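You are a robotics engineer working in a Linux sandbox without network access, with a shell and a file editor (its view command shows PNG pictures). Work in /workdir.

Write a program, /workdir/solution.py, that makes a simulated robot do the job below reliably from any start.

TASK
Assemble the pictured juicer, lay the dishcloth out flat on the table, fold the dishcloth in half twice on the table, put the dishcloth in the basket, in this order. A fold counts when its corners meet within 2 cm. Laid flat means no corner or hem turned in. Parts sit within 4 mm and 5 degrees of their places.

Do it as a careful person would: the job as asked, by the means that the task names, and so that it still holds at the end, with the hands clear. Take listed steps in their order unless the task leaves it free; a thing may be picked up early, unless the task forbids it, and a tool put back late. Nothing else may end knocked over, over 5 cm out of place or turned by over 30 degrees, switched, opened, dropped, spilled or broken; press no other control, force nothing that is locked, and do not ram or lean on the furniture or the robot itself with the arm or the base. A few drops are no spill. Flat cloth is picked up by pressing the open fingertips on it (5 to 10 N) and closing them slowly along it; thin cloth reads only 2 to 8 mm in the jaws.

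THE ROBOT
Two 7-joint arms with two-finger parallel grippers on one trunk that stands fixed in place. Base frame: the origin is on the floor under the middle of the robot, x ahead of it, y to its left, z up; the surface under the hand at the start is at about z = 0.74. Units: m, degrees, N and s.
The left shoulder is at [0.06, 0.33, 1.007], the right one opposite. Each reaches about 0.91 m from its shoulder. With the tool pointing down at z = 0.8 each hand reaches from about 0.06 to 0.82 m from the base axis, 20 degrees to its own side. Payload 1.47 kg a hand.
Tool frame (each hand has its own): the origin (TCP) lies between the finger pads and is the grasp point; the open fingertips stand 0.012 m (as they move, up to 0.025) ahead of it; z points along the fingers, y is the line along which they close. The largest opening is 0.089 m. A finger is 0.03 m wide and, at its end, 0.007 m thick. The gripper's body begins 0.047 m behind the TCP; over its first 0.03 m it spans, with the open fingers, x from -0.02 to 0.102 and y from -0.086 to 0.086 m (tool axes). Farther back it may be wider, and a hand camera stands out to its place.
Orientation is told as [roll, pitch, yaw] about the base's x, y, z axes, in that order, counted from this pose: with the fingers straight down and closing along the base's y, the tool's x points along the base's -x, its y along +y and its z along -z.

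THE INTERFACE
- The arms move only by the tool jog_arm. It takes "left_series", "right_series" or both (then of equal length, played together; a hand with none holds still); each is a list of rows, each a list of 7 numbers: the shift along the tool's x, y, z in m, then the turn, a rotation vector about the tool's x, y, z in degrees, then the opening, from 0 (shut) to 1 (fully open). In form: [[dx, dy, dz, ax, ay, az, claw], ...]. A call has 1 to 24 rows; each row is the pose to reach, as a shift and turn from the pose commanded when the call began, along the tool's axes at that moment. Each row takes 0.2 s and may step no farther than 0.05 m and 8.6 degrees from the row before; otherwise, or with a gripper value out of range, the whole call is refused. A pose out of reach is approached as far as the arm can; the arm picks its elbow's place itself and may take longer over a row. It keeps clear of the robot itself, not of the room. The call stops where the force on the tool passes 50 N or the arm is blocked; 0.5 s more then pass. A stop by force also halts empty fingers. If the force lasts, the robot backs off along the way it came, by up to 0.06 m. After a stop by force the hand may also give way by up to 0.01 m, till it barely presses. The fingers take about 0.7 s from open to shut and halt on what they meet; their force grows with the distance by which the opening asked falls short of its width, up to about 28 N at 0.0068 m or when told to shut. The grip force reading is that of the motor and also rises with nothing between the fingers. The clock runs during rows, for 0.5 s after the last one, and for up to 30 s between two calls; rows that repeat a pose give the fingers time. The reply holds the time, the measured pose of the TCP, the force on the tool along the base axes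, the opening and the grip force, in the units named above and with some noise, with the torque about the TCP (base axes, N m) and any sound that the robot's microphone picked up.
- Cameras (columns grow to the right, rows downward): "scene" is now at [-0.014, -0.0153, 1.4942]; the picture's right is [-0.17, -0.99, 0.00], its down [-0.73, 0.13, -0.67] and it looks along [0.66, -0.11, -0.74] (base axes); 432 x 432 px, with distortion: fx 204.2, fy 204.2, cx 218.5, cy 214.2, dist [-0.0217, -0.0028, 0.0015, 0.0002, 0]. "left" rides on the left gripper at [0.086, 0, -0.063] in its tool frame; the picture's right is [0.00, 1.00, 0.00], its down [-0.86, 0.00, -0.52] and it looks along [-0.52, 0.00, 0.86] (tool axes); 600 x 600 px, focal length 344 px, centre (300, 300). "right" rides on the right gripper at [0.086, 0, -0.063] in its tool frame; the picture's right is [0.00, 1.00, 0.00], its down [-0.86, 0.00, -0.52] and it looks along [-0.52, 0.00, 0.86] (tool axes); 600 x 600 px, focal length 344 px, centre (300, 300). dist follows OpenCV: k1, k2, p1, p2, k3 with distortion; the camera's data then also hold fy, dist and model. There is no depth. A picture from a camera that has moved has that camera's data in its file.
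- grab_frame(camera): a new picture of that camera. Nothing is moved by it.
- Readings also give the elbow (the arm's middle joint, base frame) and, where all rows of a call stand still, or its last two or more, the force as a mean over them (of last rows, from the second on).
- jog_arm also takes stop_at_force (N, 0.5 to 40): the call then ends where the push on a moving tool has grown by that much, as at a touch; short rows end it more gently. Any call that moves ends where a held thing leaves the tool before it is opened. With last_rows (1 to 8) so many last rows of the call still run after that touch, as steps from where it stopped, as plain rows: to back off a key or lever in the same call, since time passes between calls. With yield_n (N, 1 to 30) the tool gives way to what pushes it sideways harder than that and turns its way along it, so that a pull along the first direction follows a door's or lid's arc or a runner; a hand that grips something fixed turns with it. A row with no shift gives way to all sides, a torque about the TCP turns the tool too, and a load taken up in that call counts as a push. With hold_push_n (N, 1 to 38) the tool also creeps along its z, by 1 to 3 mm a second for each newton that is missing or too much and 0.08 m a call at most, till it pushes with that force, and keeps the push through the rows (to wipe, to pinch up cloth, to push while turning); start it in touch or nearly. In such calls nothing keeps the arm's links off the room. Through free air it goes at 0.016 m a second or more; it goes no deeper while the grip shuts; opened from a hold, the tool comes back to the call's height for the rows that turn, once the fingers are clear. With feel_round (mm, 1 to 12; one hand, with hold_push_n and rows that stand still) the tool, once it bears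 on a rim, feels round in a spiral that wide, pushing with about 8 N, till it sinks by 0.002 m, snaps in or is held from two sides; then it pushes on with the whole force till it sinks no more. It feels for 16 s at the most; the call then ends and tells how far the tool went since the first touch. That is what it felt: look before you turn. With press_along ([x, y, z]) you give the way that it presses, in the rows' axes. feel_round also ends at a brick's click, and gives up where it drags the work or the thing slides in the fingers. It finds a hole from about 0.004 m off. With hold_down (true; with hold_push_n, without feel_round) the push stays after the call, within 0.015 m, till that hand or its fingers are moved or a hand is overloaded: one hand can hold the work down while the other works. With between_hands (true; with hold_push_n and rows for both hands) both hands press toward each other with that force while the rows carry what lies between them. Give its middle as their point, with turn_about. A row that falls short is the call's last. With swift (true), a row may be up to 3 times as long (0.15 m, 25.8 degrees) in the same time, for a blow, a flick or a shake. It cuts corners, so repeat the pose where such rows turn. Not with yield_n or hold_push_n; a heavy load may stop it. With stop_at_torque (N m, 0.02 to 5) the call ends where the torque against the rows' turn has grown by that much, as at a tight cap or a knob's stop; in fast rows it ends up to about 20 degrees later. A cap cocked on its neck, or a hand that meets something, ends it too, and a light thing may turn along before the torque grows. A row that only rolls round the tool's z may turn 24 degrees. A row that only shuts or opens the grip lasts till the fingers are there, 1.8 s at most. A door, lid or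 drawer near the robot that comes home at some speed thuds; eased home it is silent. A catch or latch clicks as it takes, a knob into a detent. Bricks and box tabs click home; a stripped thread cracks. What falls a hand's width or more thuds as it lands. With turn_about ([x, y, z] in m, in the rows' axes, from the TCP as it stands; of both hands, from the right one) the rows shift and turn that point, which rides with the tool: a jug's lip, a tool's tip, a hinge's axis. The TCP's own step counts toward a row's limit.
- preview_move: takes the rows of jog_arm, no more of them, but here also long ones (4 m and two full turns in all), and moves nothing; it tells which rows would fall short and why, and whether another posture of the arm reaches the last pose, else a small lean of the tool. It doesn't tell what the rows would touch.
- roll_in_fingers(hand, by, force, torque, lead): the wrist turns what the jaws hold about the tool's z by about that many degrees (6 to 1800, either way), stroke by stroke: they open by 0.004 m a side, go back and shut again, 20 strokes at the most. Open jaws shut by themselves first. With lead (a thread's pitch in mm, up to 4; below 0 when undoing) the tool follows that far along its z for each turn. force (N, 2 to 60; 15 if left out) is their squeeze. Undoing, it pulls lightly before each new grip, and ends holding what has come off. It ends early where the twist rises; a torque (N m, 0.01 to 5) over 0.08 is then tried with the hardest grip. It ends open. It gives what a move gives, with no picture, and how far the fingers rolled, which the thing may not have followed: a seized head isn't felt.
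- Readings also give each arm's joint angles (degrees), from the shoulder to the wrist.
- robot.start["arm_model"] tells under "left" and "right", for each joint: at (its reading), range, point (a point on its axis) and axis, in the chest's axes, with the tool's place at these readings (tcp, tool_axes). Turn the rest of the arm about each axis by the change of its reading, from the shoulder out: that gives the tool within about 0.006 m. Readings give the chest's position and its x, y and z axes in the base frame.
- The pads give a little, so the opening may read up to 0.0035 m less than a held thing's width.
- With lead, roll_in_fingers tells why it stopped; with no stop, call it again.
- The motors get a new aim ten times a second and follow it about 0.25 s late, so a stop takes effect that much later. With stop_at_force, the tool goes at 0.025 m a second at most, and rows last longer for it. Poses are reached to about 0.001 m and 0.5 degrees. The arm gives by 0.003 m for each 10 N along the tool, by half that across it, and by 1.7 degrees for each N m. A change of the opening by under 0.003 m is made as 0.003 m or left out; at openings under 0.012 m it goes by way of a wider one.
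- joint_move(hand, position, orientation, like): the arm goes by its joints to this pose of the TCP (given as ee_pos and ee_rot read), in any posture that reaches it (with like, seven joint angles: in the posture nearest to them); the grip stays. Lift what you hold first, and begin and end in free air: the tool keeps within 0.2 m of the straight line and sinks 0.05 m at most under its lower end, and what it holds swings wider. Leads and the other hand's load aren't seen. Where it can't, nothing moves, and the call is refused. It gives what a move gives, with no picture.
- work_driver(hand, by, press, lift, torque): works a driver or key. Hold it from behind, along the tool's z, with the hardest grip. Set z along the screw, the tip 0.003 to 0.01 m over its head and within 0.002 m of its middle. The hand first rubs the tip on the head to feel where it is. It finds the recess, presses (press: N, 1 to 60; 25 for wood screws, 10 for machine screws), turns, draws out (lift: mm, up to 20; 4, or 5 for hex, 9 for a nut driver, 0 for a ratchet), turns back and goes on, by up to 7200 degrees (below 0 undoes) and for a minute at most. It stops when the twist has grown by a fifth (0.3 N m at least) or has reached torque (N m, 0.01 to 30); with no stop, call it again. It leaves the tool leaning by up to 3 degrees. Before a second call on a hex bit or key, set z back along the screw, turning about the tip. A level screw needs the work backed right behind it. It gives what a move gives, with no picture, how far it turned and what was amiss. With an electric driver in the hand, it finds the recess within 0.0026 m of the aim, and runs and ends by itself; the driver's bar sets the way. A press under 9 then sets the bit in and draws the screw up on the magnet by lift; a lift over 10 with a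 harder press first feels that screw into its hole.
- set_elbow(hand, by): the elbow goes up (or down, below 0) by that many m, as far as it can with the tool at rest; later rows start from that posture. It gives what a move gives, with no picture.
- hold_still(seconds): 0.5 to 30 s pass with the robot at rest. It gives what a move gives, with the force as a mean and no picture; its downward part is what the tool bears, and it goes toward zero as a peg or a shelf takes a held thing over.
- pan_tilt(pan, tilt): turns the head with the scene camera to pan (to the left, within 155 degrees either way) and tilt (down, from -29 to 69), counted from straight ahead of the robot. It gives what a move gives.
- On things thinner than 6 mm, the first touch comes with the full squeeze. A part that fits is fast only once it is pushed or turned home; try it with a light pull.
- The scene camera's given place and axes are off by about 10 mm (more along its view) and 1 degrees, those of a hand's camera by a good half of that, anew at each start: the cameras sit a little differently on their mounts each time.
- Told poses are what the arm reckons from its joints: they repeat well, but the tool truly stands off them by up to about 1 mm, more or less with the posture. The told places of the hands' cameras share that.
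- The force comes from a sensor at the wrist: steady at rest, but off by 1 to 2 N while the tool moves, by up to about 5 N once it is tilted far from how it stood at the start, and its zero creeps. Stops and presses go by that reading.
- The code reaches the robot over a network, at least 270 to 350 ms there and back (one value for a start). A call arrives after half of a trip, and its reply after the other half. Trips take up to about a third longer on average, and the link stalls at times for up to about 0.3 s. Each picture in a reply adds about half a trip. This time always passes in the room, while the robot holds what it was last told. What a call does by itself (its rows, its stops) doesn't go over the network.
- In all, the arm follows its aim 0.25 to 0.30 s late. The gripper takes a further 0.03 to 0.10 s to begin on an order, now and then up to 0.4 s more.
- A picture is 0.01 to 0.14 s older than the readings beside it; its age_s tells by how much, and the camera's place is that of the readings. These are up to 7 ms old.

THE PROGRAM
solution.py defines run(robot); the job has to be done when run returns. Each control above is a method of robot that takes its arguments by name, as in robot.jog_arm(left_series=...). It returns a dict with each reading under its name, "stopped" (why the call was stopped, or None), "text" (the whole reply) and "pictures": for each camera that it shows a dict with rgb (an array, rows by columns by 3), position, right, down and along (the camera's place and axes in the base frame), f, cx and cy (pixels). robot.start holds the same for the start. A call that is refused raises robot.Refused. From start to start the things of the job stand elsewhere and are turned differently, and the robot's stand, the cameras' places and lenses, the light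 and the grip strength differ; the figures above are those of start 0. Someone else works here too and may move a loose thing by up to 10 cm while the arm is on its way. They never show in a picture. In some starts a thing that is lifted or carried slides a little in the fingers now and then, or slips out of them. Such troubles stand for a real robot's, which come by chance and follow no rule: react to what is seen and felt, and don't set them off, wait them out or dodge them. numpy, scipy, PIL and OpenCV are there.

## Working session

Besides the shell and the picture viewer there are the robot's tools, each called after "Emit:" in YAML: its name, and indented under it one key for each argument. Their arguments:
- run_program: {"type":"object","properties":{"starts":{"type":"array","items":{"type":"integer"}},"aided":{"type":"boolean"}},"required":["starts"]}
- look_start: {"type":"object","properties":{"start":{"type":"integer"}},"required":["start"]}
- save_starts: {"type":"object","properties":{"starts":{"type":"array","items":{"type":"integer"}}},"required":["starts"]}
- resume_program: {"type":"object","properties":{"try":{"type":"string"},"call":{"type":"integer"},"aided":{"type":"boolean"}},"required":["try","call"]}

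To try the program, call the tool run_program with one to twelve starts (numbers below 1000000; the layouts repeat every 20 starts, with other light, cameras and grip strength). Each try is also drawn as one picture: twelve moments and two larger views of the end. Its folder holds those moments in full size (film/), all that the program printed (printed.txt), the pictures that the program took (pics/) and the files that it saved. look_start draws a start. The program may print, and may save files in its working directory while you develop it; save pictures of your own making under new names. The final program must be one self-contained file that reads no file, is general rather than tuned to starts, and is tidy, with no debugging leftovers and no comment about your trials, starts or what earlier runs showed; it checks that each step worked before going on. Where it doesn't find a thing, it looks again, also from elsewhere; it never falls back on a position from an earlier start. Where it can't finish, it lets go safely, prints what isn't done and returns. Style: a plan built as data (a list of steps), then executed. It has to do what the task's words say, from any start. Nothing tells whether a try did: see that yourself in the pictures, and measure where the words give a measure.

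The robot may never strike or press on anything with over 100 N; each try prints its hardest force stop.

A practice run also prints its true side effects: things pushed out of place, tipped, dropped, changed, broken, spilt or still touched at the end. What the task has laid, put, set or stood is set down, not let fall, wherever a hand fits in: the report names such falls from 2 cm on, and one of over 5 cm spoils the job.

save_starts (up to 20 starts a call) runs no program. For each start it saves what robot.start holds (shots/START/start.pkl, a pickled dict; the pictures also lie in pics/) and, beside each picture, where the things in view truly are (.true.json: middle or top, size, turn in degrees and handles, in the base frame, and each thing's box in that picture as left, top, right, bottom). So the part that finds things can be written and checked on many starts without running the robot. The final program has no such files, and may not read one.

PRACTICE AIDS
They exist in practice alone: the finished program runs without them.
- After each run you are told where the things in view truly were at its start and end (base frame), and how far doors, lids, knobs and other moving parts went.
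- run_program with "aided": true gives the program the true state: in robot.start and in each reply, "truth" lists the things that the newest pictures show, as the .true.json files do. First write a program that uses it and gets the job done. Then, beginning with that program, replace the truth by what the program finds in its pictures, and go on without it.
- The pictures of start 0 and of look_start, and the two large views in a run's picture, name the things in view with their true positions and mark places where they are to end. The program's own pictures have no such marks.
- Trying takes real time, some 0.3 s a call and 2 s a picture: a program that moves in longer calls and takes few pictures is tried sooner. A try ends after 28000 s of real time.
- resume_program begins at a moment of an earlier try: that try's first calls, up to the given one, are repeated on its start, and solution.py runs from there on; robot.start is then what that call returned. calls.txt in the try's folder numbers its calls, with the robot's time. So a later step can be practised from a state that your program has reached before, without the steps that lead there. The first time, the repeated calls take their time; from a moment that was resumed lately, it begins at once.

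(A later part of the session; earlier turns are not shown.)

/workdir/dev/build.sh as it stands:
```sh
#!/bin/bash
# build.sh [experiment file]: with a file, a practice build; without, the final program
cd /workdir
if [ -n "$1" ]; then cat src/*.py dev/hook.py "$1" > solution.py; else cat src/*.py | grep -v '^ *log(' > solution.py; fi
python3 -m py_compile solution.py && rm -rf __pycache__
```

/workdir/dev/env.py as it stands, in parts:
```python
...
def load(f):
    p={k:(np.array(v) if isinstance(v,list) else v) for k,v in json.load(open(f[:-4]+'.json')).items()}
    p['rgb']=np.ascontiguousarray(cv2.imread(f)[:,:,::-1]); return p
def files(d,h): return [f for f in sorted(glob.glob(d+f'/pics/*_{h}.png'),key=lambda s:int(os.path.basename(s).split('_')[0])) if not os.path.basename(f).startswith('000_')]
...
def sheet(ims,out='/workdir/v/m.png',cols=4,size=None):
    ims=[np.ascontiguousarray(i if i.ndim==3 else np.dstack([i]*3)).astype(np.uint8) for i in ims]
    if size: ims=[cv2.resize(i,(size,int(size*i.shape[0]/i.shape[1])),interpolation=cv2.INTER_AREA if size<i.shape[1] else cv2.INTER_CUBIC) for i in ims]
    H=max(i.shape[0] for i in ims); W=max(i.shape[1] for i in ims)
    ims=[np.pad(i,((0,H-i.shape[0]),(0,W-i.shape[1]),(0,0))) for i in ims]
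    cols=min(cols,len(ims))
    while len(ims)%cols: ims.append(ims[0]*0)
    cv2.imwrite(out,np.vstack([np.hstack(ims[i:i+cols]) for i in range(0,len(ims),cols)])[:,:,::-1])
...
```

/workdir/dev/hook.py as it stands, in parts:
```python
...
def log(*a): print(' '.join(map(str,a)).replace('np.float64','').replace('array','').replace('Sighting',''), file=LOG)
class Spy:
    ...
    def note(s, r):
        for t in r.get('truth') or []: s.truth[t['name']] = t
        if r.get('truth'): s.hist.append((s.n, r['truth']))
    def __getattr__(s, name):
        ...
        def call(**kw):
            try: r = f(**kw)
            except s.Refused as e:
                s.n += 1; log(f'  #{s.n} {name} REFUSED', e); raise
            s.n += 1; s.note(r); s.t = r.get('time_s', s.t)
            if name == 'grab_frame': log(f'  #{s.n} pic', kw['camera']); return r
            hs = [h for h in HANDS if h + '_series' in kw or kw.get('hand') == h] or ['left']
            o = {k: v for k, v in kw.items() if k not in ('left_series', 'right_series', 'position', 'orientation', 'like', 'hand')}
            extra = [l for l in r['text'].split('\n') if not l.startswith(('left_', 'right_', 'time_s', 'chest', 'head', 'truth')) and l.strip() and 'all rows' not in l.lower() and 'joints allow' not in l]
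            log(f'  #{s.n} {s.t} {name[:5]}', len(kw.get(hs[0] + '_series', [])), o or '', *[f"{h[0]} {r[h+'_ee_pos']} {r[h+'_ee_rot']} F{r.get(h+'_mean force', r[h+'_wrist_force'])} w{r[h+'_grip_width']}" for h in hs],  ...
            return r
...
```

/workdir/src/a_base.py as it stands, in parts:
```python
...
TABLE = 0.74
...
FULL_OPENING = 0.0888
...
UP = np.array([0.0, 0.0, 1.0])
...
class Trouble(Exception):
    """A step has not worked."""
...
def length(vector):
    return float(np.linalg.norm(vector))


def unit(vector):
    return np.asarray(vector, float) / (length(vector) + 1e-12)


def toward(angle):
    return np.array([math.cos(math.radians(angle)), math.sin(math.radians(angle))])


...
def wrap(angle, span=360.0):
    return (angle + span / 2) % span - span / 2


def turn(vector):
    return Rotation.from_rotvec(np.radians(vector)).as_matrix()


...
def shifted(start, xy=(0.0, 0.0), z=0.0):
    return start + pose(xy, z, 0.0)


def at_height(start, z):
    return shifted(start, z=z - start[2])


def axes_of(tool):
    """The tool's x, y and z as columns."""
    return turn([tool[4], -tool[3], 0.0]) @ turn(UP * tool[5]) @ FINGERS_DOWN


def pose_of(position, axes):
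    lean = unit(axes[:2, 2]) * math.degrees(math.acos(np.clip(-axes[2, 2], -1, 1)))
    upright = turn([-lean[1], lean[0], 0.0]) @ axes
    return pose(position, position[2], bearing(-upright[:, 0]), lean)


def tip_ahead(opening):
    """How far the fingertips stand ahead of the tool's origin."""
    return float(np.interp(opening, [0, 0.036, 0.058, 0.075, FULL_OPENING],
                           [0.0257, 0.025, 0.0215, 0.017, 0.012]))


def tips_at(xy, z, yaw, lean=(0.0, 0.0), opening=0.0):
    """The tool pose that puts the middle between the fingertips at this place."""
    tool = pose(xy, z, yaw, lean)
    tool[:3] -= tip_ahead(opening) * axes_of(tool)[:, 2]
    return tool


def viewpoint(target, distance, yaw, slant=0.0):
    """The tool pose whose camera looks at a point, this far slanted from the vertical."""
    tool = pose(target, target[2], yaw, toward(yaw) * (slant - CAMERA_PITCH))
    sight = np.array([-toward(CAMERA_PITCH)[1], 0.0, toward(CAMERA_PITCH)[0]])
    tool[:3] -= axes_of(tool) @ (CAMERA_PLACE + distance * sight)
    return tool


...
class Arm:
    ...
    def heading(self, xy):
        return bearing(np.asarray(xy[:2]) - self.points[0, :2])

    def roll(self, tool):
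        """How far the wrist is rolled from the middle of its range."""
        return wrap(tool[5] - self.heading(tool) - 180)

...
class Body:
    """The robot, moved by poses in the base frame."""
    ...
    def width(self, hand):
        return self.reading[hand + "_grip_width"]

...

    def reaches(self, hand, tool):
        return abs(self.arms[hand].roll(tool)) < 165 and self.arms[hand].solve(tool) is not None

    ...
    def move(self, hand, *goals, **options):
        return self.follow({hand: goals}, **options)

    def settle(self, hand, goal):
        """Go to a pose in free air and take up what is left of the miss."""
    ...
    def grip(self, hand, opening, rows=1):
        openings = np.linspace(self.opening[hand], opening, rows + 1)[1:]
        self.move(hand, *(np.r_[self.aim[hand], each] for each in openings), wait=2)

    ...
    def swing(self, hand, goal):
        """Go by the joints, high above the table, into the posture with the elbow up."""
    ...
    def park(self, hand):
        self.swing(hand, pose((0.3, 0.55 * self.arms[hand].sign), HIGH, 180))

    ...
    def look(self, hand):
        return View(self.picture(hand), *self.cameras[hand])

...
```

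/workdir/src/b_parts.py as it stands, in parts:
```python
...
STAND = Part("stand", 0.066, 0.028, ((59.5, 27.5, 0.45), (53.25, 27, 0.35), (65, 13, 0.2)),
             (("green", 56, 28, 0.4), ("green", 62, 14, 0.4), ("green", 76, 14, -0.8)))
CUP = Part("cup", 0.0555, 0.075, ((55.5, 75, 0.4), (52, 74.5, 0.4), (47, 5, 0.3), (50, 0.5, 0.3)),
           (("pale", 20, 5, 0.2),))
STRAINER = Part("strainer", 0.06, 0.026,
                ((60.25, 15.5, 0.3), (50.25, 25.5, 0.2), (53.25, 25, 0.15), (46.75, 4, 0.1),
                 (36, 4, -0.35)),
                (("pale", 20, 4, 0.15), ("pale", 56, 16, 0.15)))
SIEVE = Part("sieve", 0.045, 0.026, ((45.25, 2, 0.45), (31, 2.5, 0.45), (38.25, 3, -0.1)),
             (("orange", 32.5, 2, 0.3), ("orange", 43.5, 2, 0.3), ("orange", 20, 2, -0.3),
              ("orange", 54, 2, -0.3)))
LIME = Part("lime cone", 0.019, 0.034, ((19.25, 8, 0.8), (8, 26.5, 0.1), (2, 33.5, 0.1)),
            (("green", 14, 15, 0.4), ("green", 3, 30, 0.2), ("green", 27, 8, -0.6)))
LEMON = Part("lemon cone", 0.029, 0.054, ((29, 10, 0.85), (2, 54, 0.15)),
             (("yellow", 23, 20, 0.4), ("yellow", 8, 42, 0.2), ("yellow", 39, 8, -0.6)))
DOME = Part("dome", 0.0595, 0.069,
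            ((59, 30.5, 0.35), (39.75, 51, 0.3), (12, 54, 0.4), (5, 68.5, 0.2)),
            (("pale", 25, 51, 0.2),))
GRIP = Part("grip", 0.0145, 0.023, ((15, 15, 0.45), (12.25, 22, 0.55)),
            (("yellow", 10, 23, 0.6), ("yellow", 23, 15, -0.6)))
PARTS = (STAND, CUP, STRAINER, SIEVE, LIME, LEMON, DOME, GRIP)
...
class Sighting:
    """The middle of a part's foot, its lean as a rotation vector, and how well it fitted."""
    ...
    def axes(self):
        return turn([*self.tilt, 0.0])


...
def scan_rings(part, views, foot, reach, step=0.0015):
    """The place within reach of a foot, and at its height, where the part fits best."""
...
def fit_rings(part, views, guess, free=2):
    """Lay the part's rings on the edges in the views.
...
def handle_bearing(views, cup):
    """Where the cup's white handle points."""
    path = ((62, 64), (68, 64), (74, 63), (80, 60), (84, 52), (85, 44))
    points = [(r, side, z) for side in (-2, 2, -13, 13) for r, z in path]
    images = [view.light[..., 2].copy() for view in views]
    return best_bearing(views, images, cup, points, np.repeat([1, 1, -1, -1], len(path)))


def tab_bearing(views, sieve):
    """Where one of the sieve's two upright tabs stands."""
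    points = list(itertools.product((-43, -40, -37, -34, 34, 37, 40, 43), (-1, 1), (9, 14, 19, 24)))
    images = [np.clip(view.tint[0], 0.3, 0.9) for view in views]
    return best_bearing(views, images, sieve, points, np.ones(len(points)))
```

```bash
cd /workdir
grep -E '^(=====|measure|held|lifted|above|touch|pushed|tab|grasp|placed grip)|STOP|click|sound' runs/010_start3/log.txt | cut -c1-330; tail -1 runs/010_start3/log.txt
python3 - <<'E'
import sys; sys.path.insert(0,'dev')
exec(open('/workdir/dev/env.py').read())
d='runs/010_start3'
R=files(d,'right')[5:]; L=files(d,'left')[6:]
sheet([load(f)['rgb'][::-1,::-1][120:440,140:460] for i,f in enumerate(R[:21]) if i%3<2],cols=7,size=260)
sheet([load(f)['rgb'][::-1,::-1] for i,f in enumerate(L) if i%5 in (3,4)],'v/m2.png',cols=5,size=340)
E
```

```text
measure stand (foot=([ 0.432 , -0.0004,  0.74  ]), score=0.7568195385717024, tilt=(0.0, 0.0)) (([0.431, 0.   , 0.74 ]), 0, -69.0)
===== cup
measure cup (foot=([0.5655, 0.382 , 0.744 ]), score=0.7932244033981575, tilt=(0.0, 0.0)) (([0.5653, 0.3819, 0.744 ]), 0, 10.0)
grasp [  0.5116   0.3725   0.8195   4.4316   0.7814 -80.    ] clear 0.02
held 0.0056 (([0.5633, 0.3819, 0.744 ]), 0, 10.0)
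lifted 0.0056 (([0.5633, 0.3809, 0.772 ]), 1, 10.0)
above (([0.432, 0.001, 0.777]), 0, -90.0) (([0.431, 0.   , 0.74 ]), 0, -69.0)
  #44 92.8 jog_a 13 {'stop_at_force': 4} l [0.4321, 0.0541, 0.8321] [5.2, 0.2, -179.7] F[0.0, 0.1, -0.4] w0.0056 STOP stopped in row 10 (left hand): force  {'stopped in row 10 (left hand)': "the force on the tool changed by as much as was asked; the commanded pose now lies on the row's line, as far along as the tool got"}
touch at 2.3 (([0.432, 0.001, 0.756]), 0, -90.0)
measure cup (foot=([0.4329, 0.0004, 0.754 ]), score=0.9338452827479774, tilt=(0.0, 0.0)) (([0.432, 0.001, 0.756]), 0, -90.0)
===== strainer
measure strainer (foot=([0.3881, 0.3908, 0.744 ]), score=0.7746891685915189, tilt=(0.0, 0.0)) (([0.388, 0.391, 0.744]), 0, 116.0)
grasp [  0.3881   0.3908   0.7755   0.       0.     180.    ] clear 0.02
held 0.0101 (([0.388, 0.391, 0.744]), 0, 116.0)
lifted 0.0101 (([0.388, 0.39 , 0.774]), 0, 116.0)
above (([0.432, 0.001, 0.839]), 0, 116.0) (([0.432, 0.001, 0.756]), 0, -90.0)
  #64 123.0 jog_a 12 {'stop_at_force': 4} l [0.4327, 0.0003, 0.8504] [0.0, 0.0, 179.9] F[-0.2, 0.2, -0.1] w0.0101 STOP stopped in row 9 (left hand): force  {'stopped in row 9 (left hand)': "the force on the tool changed by as much as was asked; the commanded pose now lies on the row's line, as far along as the tool got"}
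touch at 2.7 (([0.433, 0.   , 0.819]), 0, 116.0)
measure strainer (foot=([ 0.4337, -0.0005,  0.816 ]), score=0.596997032639357, tilt=(0.0, 0.0)) (([0.433, 0.   , 0.819]), 0, 116.0)
===== sieve
measure sieve (foot=([0.6396, 0.078 , 0.74  ]), score=0.7778794427541139, tilt=(0.0, 0.0)) (([0.639, 0.078, 0.74 ]), 0, -153.0)
tab 26.5
grasp [ 0.6665  0.0914  0.7726  0.      0.     26.5   ] clear 0.02
held 0.0039 (([0.639, 0.077, 0.74 ]), 0, -154.0)
lifted 0.0039 (([0.639, 0.077, 0.77 ]), 0, -154.0)
above (([ 0.433, -0.001,  0.852]), 0, -90.0) (([0.433, 0.   , 0.819]), 0, 116.0)
  #84 157.1 jog_a 15 {'stop_at_force': 4} l [0.4341, 0.0289, 0.8551] [0.0, 0.1, 89.7] F[0.1, -0.1, -0.2] w0.0039 STOP stopped in row 12 (left hand): force  {'stopped in row 12 (left hand)': "the force on the tool changed by as much as was asked; the commanded pose now lies on the row's line, as far along as the tool got"}
touch at 2.6 (([ 0.433, -0.001,  0.823]), 0, -90.0)
measure sieve (foot=([ 0.4343, -0.0017,  0.82  ]), score=0.6478155996071283, tilt=(0.0, 0.0)) (([ 0.433, -0.001,  0.823]), 0, -90.0)
===== lime cone
measure lime cone (foot=([0.4107, 0.2117, 0.744 ]), score=0.807675397583705, tilt=(0.0, 0.0)) (([0.41 , 0.212, 0.744]), 0, -90.0)
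grasp [  0.4107   0.2117   0.7727   0.       0.     180.    ] clear 0.016391434526853963
held 0.0381 (([0.41 , 0.212, 0.744]), 0, -90.0)
lifted 0.0381 (([0.41 , 0.211, 0.775]), 0, -90.0)
above (([ 0.433, -0.001,  0.856]), 0, -90.0) (([0.433, 0.   , 0.819]), 0, 116.0)
  #104 188.9 jog_a 17 {'stop_at_force': 4} l [0.4332, -0.0003, 0.866] [0.1, 0.1, -180.0] F[0.7, 0.8, -0.5] w0.0381 STOP stopped in row 8 (left hand): force  {'stopped in row 8 (left hand)': "the force on the tool changed by as much as was asked; the commanded pose now lies on the row's line, as far along as the tool got"}
touch at 17.3 (([ 0.433, -0.001,  0.837]), 0, -90.0)
  #105 191.2 jog_a 17 {'stop_at_force': 20} l [0.4338, -0.0014, 0.8652] [-0.1, 0.3, -180.0] F[0.2, 0.4, 0.0] w0.0381 STOP stopped in row 7 (left hand): force  {'stopped in row 7 (left hand)': "the force on the tool changed by as much as was asked; the commanded pose now lies on the row's line, as far along as the tool got"}
pushed to 16.5 (([ 0.433, -0.002,  0.836]), 2, -90.0)
measure lime cone (foot=([ 0.4337, -0.0009,  0.82  ]), score=0.8250367706072601, tilt=(0.0, 0.0)) (([0.433, 0.   , 0.824]), 0, -90.0)
===== lemon cone
measure lemon cone (foot=([0.4707, 0.2597, 0.744 ]), score=0.8591264997283166, tilt=(0.0, 0.0)) (([0.47 , 0.26 , 0.744]), 0, -90.0)
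grasp [  0.4707   0.2597   0.77     0.       0.     180.    ] clear 0.003999999999999948
held 0.058 (([0.47 , 0.26 , 0.744]), 0, -90.0)
lifted 0.058 (([0.47 , 0.26 , 0.775]), 0, -90.0)
above (([0.432, 0.   , 0.864]), 0, -90.0) (([0.433, 0.   , 0.819]), 0, 117.0)
  #126 225.0 jog_a 19 {'stop_at_force': 4} l [0.4328, 0.0003, 0.8707] [0.0, 0.1, 180.0] F[0.2, 0.5, 0.0] w0.058 STOP stopped in row 9 (left hand): force  {'stopped in row 9 (left hand)': "the force on the tool changed by as much as was asked; the commanded pose now lies on the row's line, as far along as the tool got"}
touch at 24.8 (([0.432, 0.   , 0.845]), 0, -90.0)
measure lemon cone (foot=([ 0.4331, -0.0006,  0.82  ]), score=0.7832850719882452, tilt=(0.0, 0.0)) (([0.433, 0.   , 0.823]), 0, -90.0)
===== dome
measure dome (foot=([0.5878, 0.24  , 0.744 ]), score=0.6954488286397675, tilt=(0.0, 0.0)) (([0.587, 0.24 , 0.744]), 0, -90.0)
grasp [  0.5878   0.24     0.825    0.       0.     180.    ] clear 0.02
held 0.012 (([0.587, 0.24 , 0.744]), 0, -90.0)
lifted 0.012 (([0.587, 0.24 , 0.774]), 0, -90.0)
above (([0.432, 0.   , 0.884]), 0, -90.0) (([0.433, 0.   , 0.819]), 0, 117.0)
  #146 256.9 jog_a 22 {'stop_at_force': 4} l [0.4335, 0.0005, 0.9158] [0.1, -0.1, 179.9] F[0.3, 0.1, 0.3] w0.012 STOP stopped in row 19 (left hand): force  {'stopped in row 19 (left hand)': "the force on the tool changed by as much as was asked; the commanded pose now lies on the row's line, as far along as the tool got"}
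touch at 2.8 (([0.433, 0.   , 0.835]), 0, -90.0)
measure dome (foot=([ 0.4338, -0.0003,  0.832 ]), score=0.6418052676950182, tilt=(0.0, 0.0)) (([0.433, 0.   , 0.835]), 0, -90.0)
===== grip
measure grip (foot=([0.3755, 0.2757, 0.744 ]), score=0.8603757181907574, tilt=(0.0, 0.0)) (([0.375, 0.276, 0.744]), 0, -90.0)
grasp [  0.3755   0.2757   0.7731   0.       0.     180.    ] clear 0.02
held 0.0288 (([0.375, 0.275, 0.744]), 0, -90.0)
lifted 0.0288 (([0.375, 0.275, 0.774]), 0, -90.0)
above (([ 0.433, -0.001,  0.911]), 0, -90.0) (([0.433, 0.   , 0.835]), 0, -90.0)
  #166 287.2 jog_a 13 {'stop_at_force': 4} l [0.4346, -0.0, 0.9312] [0.1, 0.1, 179.9] F[0.6, 0.4, -0.2] w0.0288 STOP stopped in row 5 (left hand): force  {'stopped in row 5 (left hand)': "the force on the tool changed by as much as was asked; the commanded pose now lies on the row's line, as far along as the tool got"}
touch at 16.2 (([0.433, 0.   , 0.902]), 0, -90.0)
  #167 291.8 jog_a 17 {'stop_at_force': 20} l [0.4348, -0.001, 0.9114] [0.3, 0.5, 179.9] F[1.2, 0.1, 0.8] w0.0288 STOP stopped in row 17 (left hand): force heard: snap {'heard': 'snap', 'stopped in row 17 (left hand)': "the force on the tool changed by as much as was asked; the commanded pose now lies on the row's line, as far a
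pushed to -3.6 (([ 0.433, -0.001,  0.89 ]), 0, -90.0)
measure grip (foot=([ 0.4336, -0.001 ,  0.886 ]), score=0.8821576599988047, tilt=(0.0, 0.0)) (([0.433, 0.   , 0.89 ]), 0, -90.0)
placed grip [('stand', (([0.431, 0.   , 0.74 ]), 0, -69.0)), ('cup', (([0.433, 0.   , 0.756]), 0, -90.0)), ('strainer', (([ 0.433, -0.001,  0.819]), 0, 117.0)), ('sieve', (([0.433, 0.   , 0.823]), 0, -86.0)), ('lime cone', (([ 0.433, -0.001,  0.824]), 0, -90.0)), ('lemon cone', (([0.432, 0.   , 0.823]), 0, -90.0)), ('dome', (([0
wall 329 sim 304.7
```

View /workdir/v/m.png

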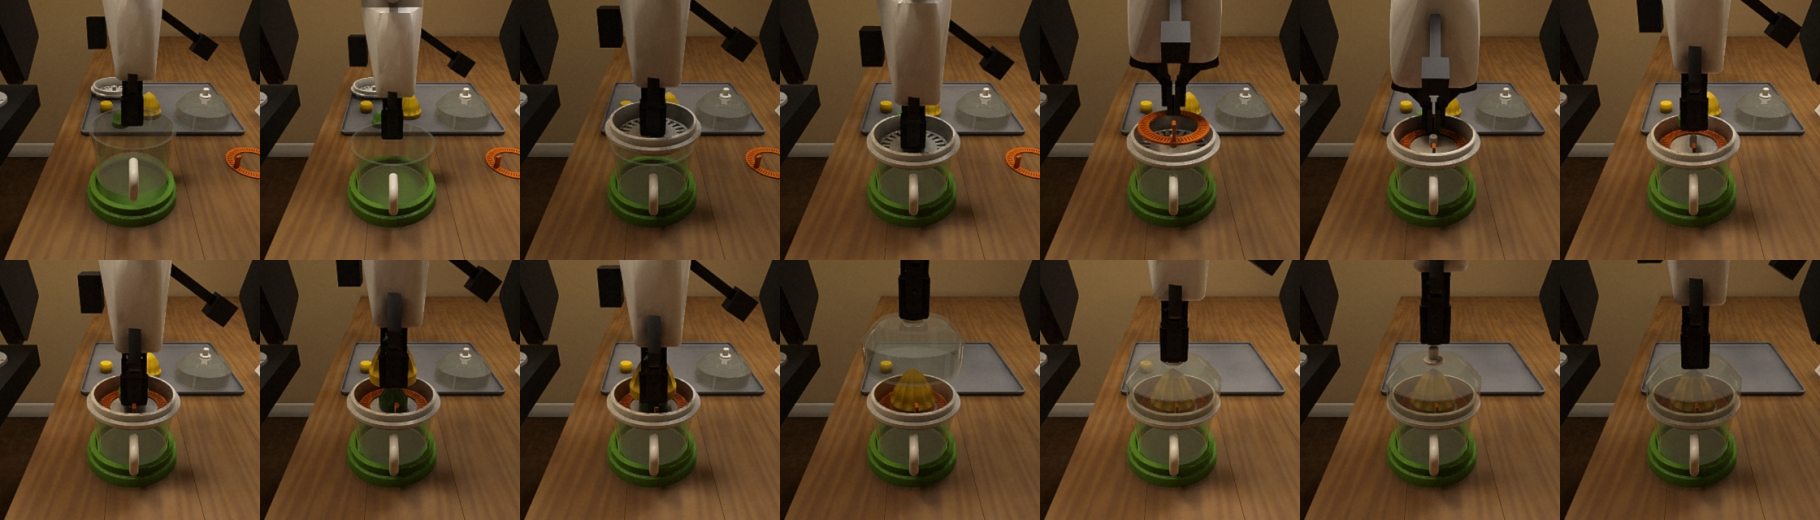

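View /workdir/v/m2.png

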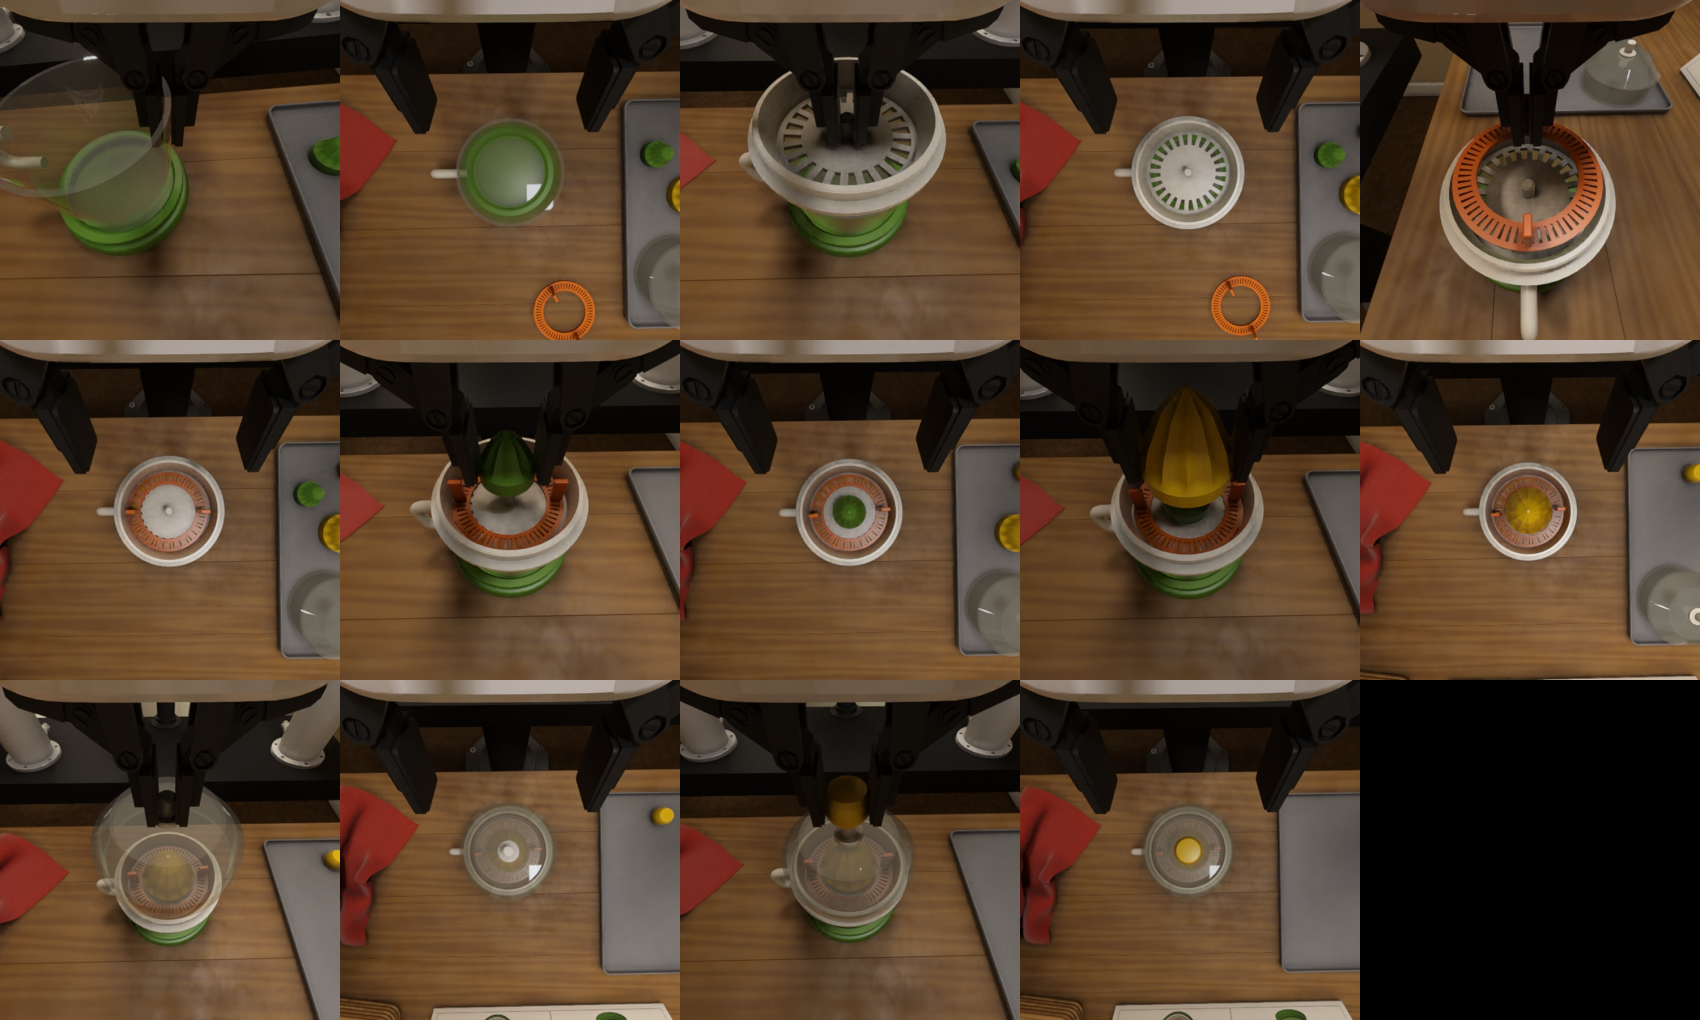

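```bash
cd /workdir && cat > src/c_juicer.py <<'E'


# ---------------------------------------------------------------- assembling the juicer

@dataclass(frozen=True)
class Fitting:
    """How a part is taken and where it sits.

    The fingertips reach down to `tips` over its foot and `aside` from its axis, around a
    spot `width` thick.  Seated, its foot is `seat` over the foot of `base`, the part that
    centres it, and has `play` to either side.
    """
    part: Part
    base: Part
    seat: float
    tips: float
    width: float
    aside: float = 0.0
    play: float = 0.0
    clicks: bool = False


TRAY = TABLE + 0.004
CUP_TAPER = 4.5
HANDLE_BEARING = -90.0
PART_SURVEY = (((0.45, 0.3), 0.46, 40, 31), ((0.48, 0.25), 0.42, 90, 10), ((0.45, 0.35), 0.42, 180, 0),
               ((0.5, 0.1), 0.46, 180, -20), ((0.45, 0.15), 0.42, 260, 10))
CLOTH_SURVEY = (((0.45, -0.3), 0.42, 180, 0), ((0.6, -0.15), 0.47, 180, -25), ((0.5, -0.1), 0.42, 100, 10),
                ((0.5, -0.15), 0.42, 260, 10), ((0.55, -0.1), 0.48, 320, 31))


def survey(body, hand, stations):
    return body.survey(hand, [viewpoint((*xy, TABLE), *rest) for xy, *rest in stations])


def hand_points(tool, opening):
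    """Points on the outside of the fingers and under the gripper's body."""
    tip = tip_ahead(opening)
    fingers = [(x, side * (opening / 2 + thick), tip - back) for x in (-0.015, 0, 0.015) for side in (-1, 1)
               for back, thick in ((0, 0.007), (0.02, 0.012), (0.04, 0.024), (0.059, 0.042))]
    body = itertools.product(np.linspace(-0.02, 0.102, 7), np.linspace(-0.05, 0.05, 5), [-0.047])
    return np.array([*fingers, *body]) @ axes_of(tool).T + tool[:3]


def carried(tool, start, end, twist=0.0):
    """The tool pose that takes a held part from one sighting to another, twisted on its axis."""
    change = end.axes @ turn(twist * UP) @ start.axes.T
    return pose_of(end.foot + change @ (tool[:3] - start.foot), change @ axes_of(tool))


def riding(seen, start, end):
    """Where a held part gets to when the tool goes from one pose to another."""
    change = axes_of(end) @ axes_of(start).T
    axis = change @ seen.axes[:, 2]
    tilt = unit(np.cross(UP, axis)) * math.degrees(math.acos(min(1.0, axis[2])))
    return Sighting(end[:3] + change @ (seen.foot - start[:3]), seen.score, tuple(tilt[:2]))


class Juicer:
    """The parts, where they were last seen, and the left hand's work on them."""

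    def __init__(self, body):
        self.body = body
        self.seen, self.stack, self.views = {}, [STAND], []
        self.handle = HANDLE_BEARING
        self.side_foot = None

    # Looking

    def search(self, parts=PARTS):
        """Find parts from high above."""
        self.body.park("right")
        self.side_foot = None
        self.views = survey(self.body, "left", PART_SURVEY)
        for part in parts:
            self.seen[part] = scan_rings(part, self.views, np.array([0.5, 0.22, TRAY]), (0.3, 0.44), 0.002)
            log("search", part.name, self.seen[part], SPY.foot(part))

    def watch(self):
        """Put the right hand's camera beside the stand."""
        body = self.body
        if "right" not in body.cameras:
            body.park("left")
            survey(body, "right", CLOTH_SURVEY)
        body.swing("right", viewpoint(self.seen[STAND].foot + 0.08 * UP, 0.38, 90, 58))
        guess = replace(self.seen[STAND], foot=np.r_[self.seen[STAND].foot[:2], TABLE])
        self.side_foot = fit_rings(STAND, [body.look("right")], guess)
        log("watch", self.side_foot)

    def from_above(self, part):
        seen = self.seen[part]
        target = seen.foot + part.height * UP
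        yaw = 180 + self.body.arms["left"].heading(target) * (part is not SIEVE) / 2
        self.travel(viewpoint(target, 0.19, yaw), FULL_OPENING)
        return self.body.look("left")

    def locate(self, part):
        """Measure a part from straight above; look farther afield if it has gone."""
        for _ in range(4):
            view, foot = self.from_above(part), self.seen[part].foot
            near = scan_rings(part, [view], foot, 0.012)
            log("locate", part.name, near, SPY.foot(part))
            if near.score > 0.58:
                self.seen[part] = fit_rings(part, [view], near)
                return view
            far = scan_rings(part, [view], np.r_[foot[:2], TRAY], 0.14, 0.002)
            log("  far", far)
            if far.score > 0.58:
                self.seen[part] = far
            else:
                self.search([other for other in PARTS if other is STAND or other not in self.stack])
        raise Trouble(f"the {part.name} is not to be seen standing anywhere")

    # Moving

    def top(self, parts):
        return max(self.seen[part].foot[2] + part.height for part in parts)

    def travel(self, goal, opening=None, hanging=0.0):
        """Take the left hand to a pose, over all the parts on the way."""
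        body, start = self.body, self.body.aim["left"]
        level = self.top(self.seen) + 0.06 + hanging
        way = [at_height(start, level)] * 2 if start[2] < level - 0.005 else []
        way += [np.r_[at_height(goal, max(level, goal[2])), opening or body.opening["left"]]]
        way += [goal] if goal[2] < level else []
        return body.move("left", *way)

    def clearance(self, part, tool, opening):
        points, least = hand_points(tool, opening), 0.015
        for other, seen in self.seen.items():
            if other is not part:
                radius = 0.092 if other is CUP else other.radius
                beside = np.linalg.norm(points[:, :2] - seen.foot[:2], axis=1) - radius
                least = min(least, np.maximum(beside, points[:, 2] - seen.foot[2] - other.height).min())
        return least

    def grasps(self, fitting, views):
        """Ways to take an upright part, as (side, yaw, lean, yaw at its seat)."""
        part, level = fitting.part, np.zeros(2)
        if part is CUP:
            handle = handle_bearing(views, self.seen[part])
            return [(handle + 180, handle - 90, toward(handle) * CUP_TAPER, HANDLE_BEARING - 90)]
        if part is SIEVE:
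            tab = tab_bearing(views, self.seen[part])
            return [(side, side, level, self.handle + flip) for side in (tab, tab + 180) for flip in (0, 180)]
        return [(0, yaw, level, self.handle) for yaw in range(0, 360, 15)]

    def choose_grasp(self, fitting, views, opening):
        """The reachable grasp with the most room, and how far the part has to be twisted."""
        seen, arm, choices = self.seen[fitting.part], self.body.arms["left"], []
        for side, yaw, lean, seat_yaw in self.grasps(fitting, views):
            tool = tips_at(fitting.aside * toward(side), fitting.tips, yaw, lean, fitting.width)
            tool = carried(tool, Sighting(np.zeros(3)), seen)
            facing = toward(yaw)[0] if fitting.part is SIEVE else 0
            merit = (self.clearance(fitting.part, tool, opening) + 0.01 * min(facing, -0.2)
                     - 1e-5 * abs(arm.roll(tool) - 60) - 1e-5 * abs(wrap(seat_yaw - self.handle)))
            choices.append((merit, tool, seat_yaw))
        for _, tool, seat_yaw in sorted(choices, key=lambda choice: -choice[0]):
            if self.body.reaches("left", tool):
                return tool, seat_yaw
        raise Trouble(f"the {fitting.part.name} is out of reach")

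    def holds(self, fitting):
        return abs(self.body.width("left") - fitting.width) < 0.0025

    def take(self, fitting):
        """Grasp a part and lift it; tell how it is held and how the hand has to turn."""
        body, part = self.body, fitting.part
        above = self.locate(part)
        opening = fitting.width + (0.022 if fitting.width < 0.02 else 0.014)
        tool, _ = self.choose_grasp(fitting, [above, *self.views], opening)
        seen = self.seen[part]
        self.travel(at_height(tool, seen.foot[2] + part.height + 0.085), FULL_OPENING)
        views = [above, body.look("left")]
        seen = fit_rings(part, views, seen, 3)
        rest = min((TABLE, TRAY), key=lambda z: abs(z - seen.foot[2]))
        log("take", seen, fit_rings(part, views[1:], seen, 2), SPY.foot(part))
        if abs(rest - seen.foot[2]) < 0.003:
            seen = fit_rings(part, views, Sighting(np.r_[seen.foot[:2], rest]))
        self.seen[part] = seen
        if fit_rings(part, views[1:], seen).score < 0.45:
            return None
        tool, seat_yaw = self.choose_grasp(fitting, views + self.views * (part is CUP), opening)
        body.settle("left", np.r_[at_height(tool, max(tool[2], seen.foot[2] + part.height + 0.034)), opening])
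        if body.move("left", tool, stop_at_force=6):
            return None
        log("around", fit_rings(part, [body.look("left")], seen), SPY.foot(part))
        body.grip("left", 0, rows=4)
        if not self.holds(fitting):
            body.grip("left", opening)
            return None
        grasp = body.tool("left")
        if not fitting.aside:
            closing = axes_of(grasp)[:, 1]
            seen = replace(seen, foot=seen.foot - closing * (closing @ (seen.foot - grasp[:3])))
        log("held", seen, SPY.foot(part))
        body.move("left", shifted(body.aim["left"], z=0.02), step=0.01)
        return grasp, seen, seat_yaw

    def seat_of(self, fitting):
        """Where a part belongs: on its base, and as near the stand's axis as its play allows."""
        foot = self.seen[fitting.base].foot + fitting.seat * UP
        off = (self.seen[STAND].foot - foot)[:2]
        return Sighting(foot + np.r_[unit(off) * min(length(off), fitting.play), 0])

    def put(self, fitting, grasp, held, seat_yaw):
        """Carry the held part to the juicer and set it down; tell whether it went home."""
        body, part, goal = self.body, fitting.part, self.seat_of(fitting)
        seat = carried(grasp, held, goal, seat_yaw - grasp[5])
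        over = shifted(seat, z=self.top(self.stack) - goal.foot[2] + 0.012)
        self.travel(over, hanging=fitting.tips)
        body.settle("left", over)
        views = [body.look("left"), body.look("right")]
        expected = riding(held, grasp, body.tool("left"))
        log("over", expected, SPY.foot(part), "\n   fit5", fit_rings(part, views, expected, 5), "\n   fit3", fit_rings(part, views, expected, 3), "\n   stand", fit_rings(STAND, views[1:], self.side_foot))
        if not self.holds(fitting):
            return False
        body.move("left", shifted(seat, z=-0.008), stop_at_force=4, step=0.003)
        short = body.tool("left")[2] - seat[2]
        log("touch", round(short * 1000, 1), SPY.foot(part))
        clicked = body.heard_click()
        if fitting.clicks and not clicked:
            body.move("left", shifted(seat, z=-0.004), stop_at_force=16, step=0.002)
            clicked, short = body.heard_click(), body.tool("left")[2] - seat[2]
            log("push", round(short * 1000, 1), clicked, SPY.foot(part))
        body.grip("left", fitting.width + 0.008, rows=2)
        self.seen[part] = goal
        body.move("left", at_height(body.aim["left"], self.top([*self.stack, part]) + 0.04))
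        if fitting.clicks and not clicked:
            self.press(fitting)
        return True

    def press(self, fitting):
        """Press a part home with the shut fingertips; tell whether it clicked."""
        body, seen = self.body, self.seen[fitting.part]
        tool = tips_at(seen.foot, seen.foot[2] + fitting.part.height, self.handle)
        body.settle("left", np.r_[shifted(tool, z=0.02), 0.0])
        body.move("left", shifted(tool, z=-0.012), stop_at_force=30, step=0.002)
        clicked = body.heard_click()
        log("press", round((body.tool("left")[2] - tool[2]) * 1000, 1), clicked, SPY.foot(fitting.part))
        body.move("left", shifted(tool, z=0.02))
        return clicked

    def sits(self, fitting):
        """Whether the part is seen in its place, from above and from the side."""
        part = fitting.part
        views = [self.from_above(part), self.body.look("right")]
        goal = self.seen[fitting.base].foot + fitting.seat * UP
        seen = fit_rings(part, views[:1], scan_rings(part, views[:1], goal, 0.008))
        log("sits", seen, SPY.foot(part), "\n   fit5", fit_rings(part, views, seen, 5))
        self.seen[part] = seen
        if part is CUP:
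            self.handle = handle_bearing(views, seen)
        if part is SIEVE:
            log("tab", tab_bearing(views, seen), self.handle)
        return seen.score > 0.45 and length(seen.foot - goal) < 0.0035

    def fit(self, fitting):
        """Put one part on the juicer."""
        log("=====", fitting.part.name)
        for _ in range(4):
            if self.side_foot is None:
                self.watch()
            if fitting.base is STAND:
                self.seen[STAND].foot[2] = TABLE
                self.locate(STAND)
            taken = self.take(fitting)
            if taken and self.put(fitting, *taken) and self.sits(fitting):
                self.stack.append(fitting.part)
                return
            log("RETRY", SPY.foot(fitting.part))
        raise Trouble(f"the {fitting.part.name} does not sit in its place")


FITTINGS = (
    Fitting(CUP, STAND, seat=0.016, tips=0.05, width=0.0056, aside=0.0535),
    Fitting(STRAINER, CUP, seat=0.063, tips=0.006, width=0.01, play=0.001),
    Fitting(SIEVE, STRAINER, seat=0.004, tips=0.007, width=0.004, aside=0.03, play=0.0005),
    Fitting(LIME, STRAINER, seat=0.004, tips=0.005, width=0.038, clicks=True),
    Fitting(LEMON, LIME, seat=0.0, tips=0.005, width=0.058),
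    Fitting(DOME, STRAINER, seat=0.016, tips=0.0555, width=0.012, play=0.001),
    Fitting(GRIP, DOME, seat=0.0545, tips=0.006, width=0.029, clicks=True),
)
E
python3 - <<'E'
s=open('/workdir/src/a_base.py').read()
s=s.replace('''    def reaches(self''','''    def heard_click(self):
        return any(sound in str(self.reading.get("heard")) for sound in ("snap", "click"))

    def reaches(self''')
open('/workdir/src/a_base.py','w').write(s)
s=open('/workdir/dev/hook.py').read()
s=s.replace("and 'allow' not in k}","and 'allow' not in k and 'stopped' not in k and k!='heard'}")
s=s.replace("if r.get('truth'): s.hist.append((s.n, r['truth']))","if r.get('truth'): s.hist.append((s.n, r['truth'], {k:v for k,v in r.items() if k.endswith(('ee_pos','ee_rot','width','time_s'))}))")
open('/workdir/dev/hook.py','w').write(s)
E
cat > dev/x2.py <<'E'
def experiment(robot):
    b = Body(robot); J = Juicer(b)
    J.search()
    for f in FITTINGS: J.fit(f)
    b.park('left')
    log('FINAL', [(p.name, robot.foot(p)) for p in PARTS])
E
dev/build.sh dev/x2.py
```

```text
(no output)
```

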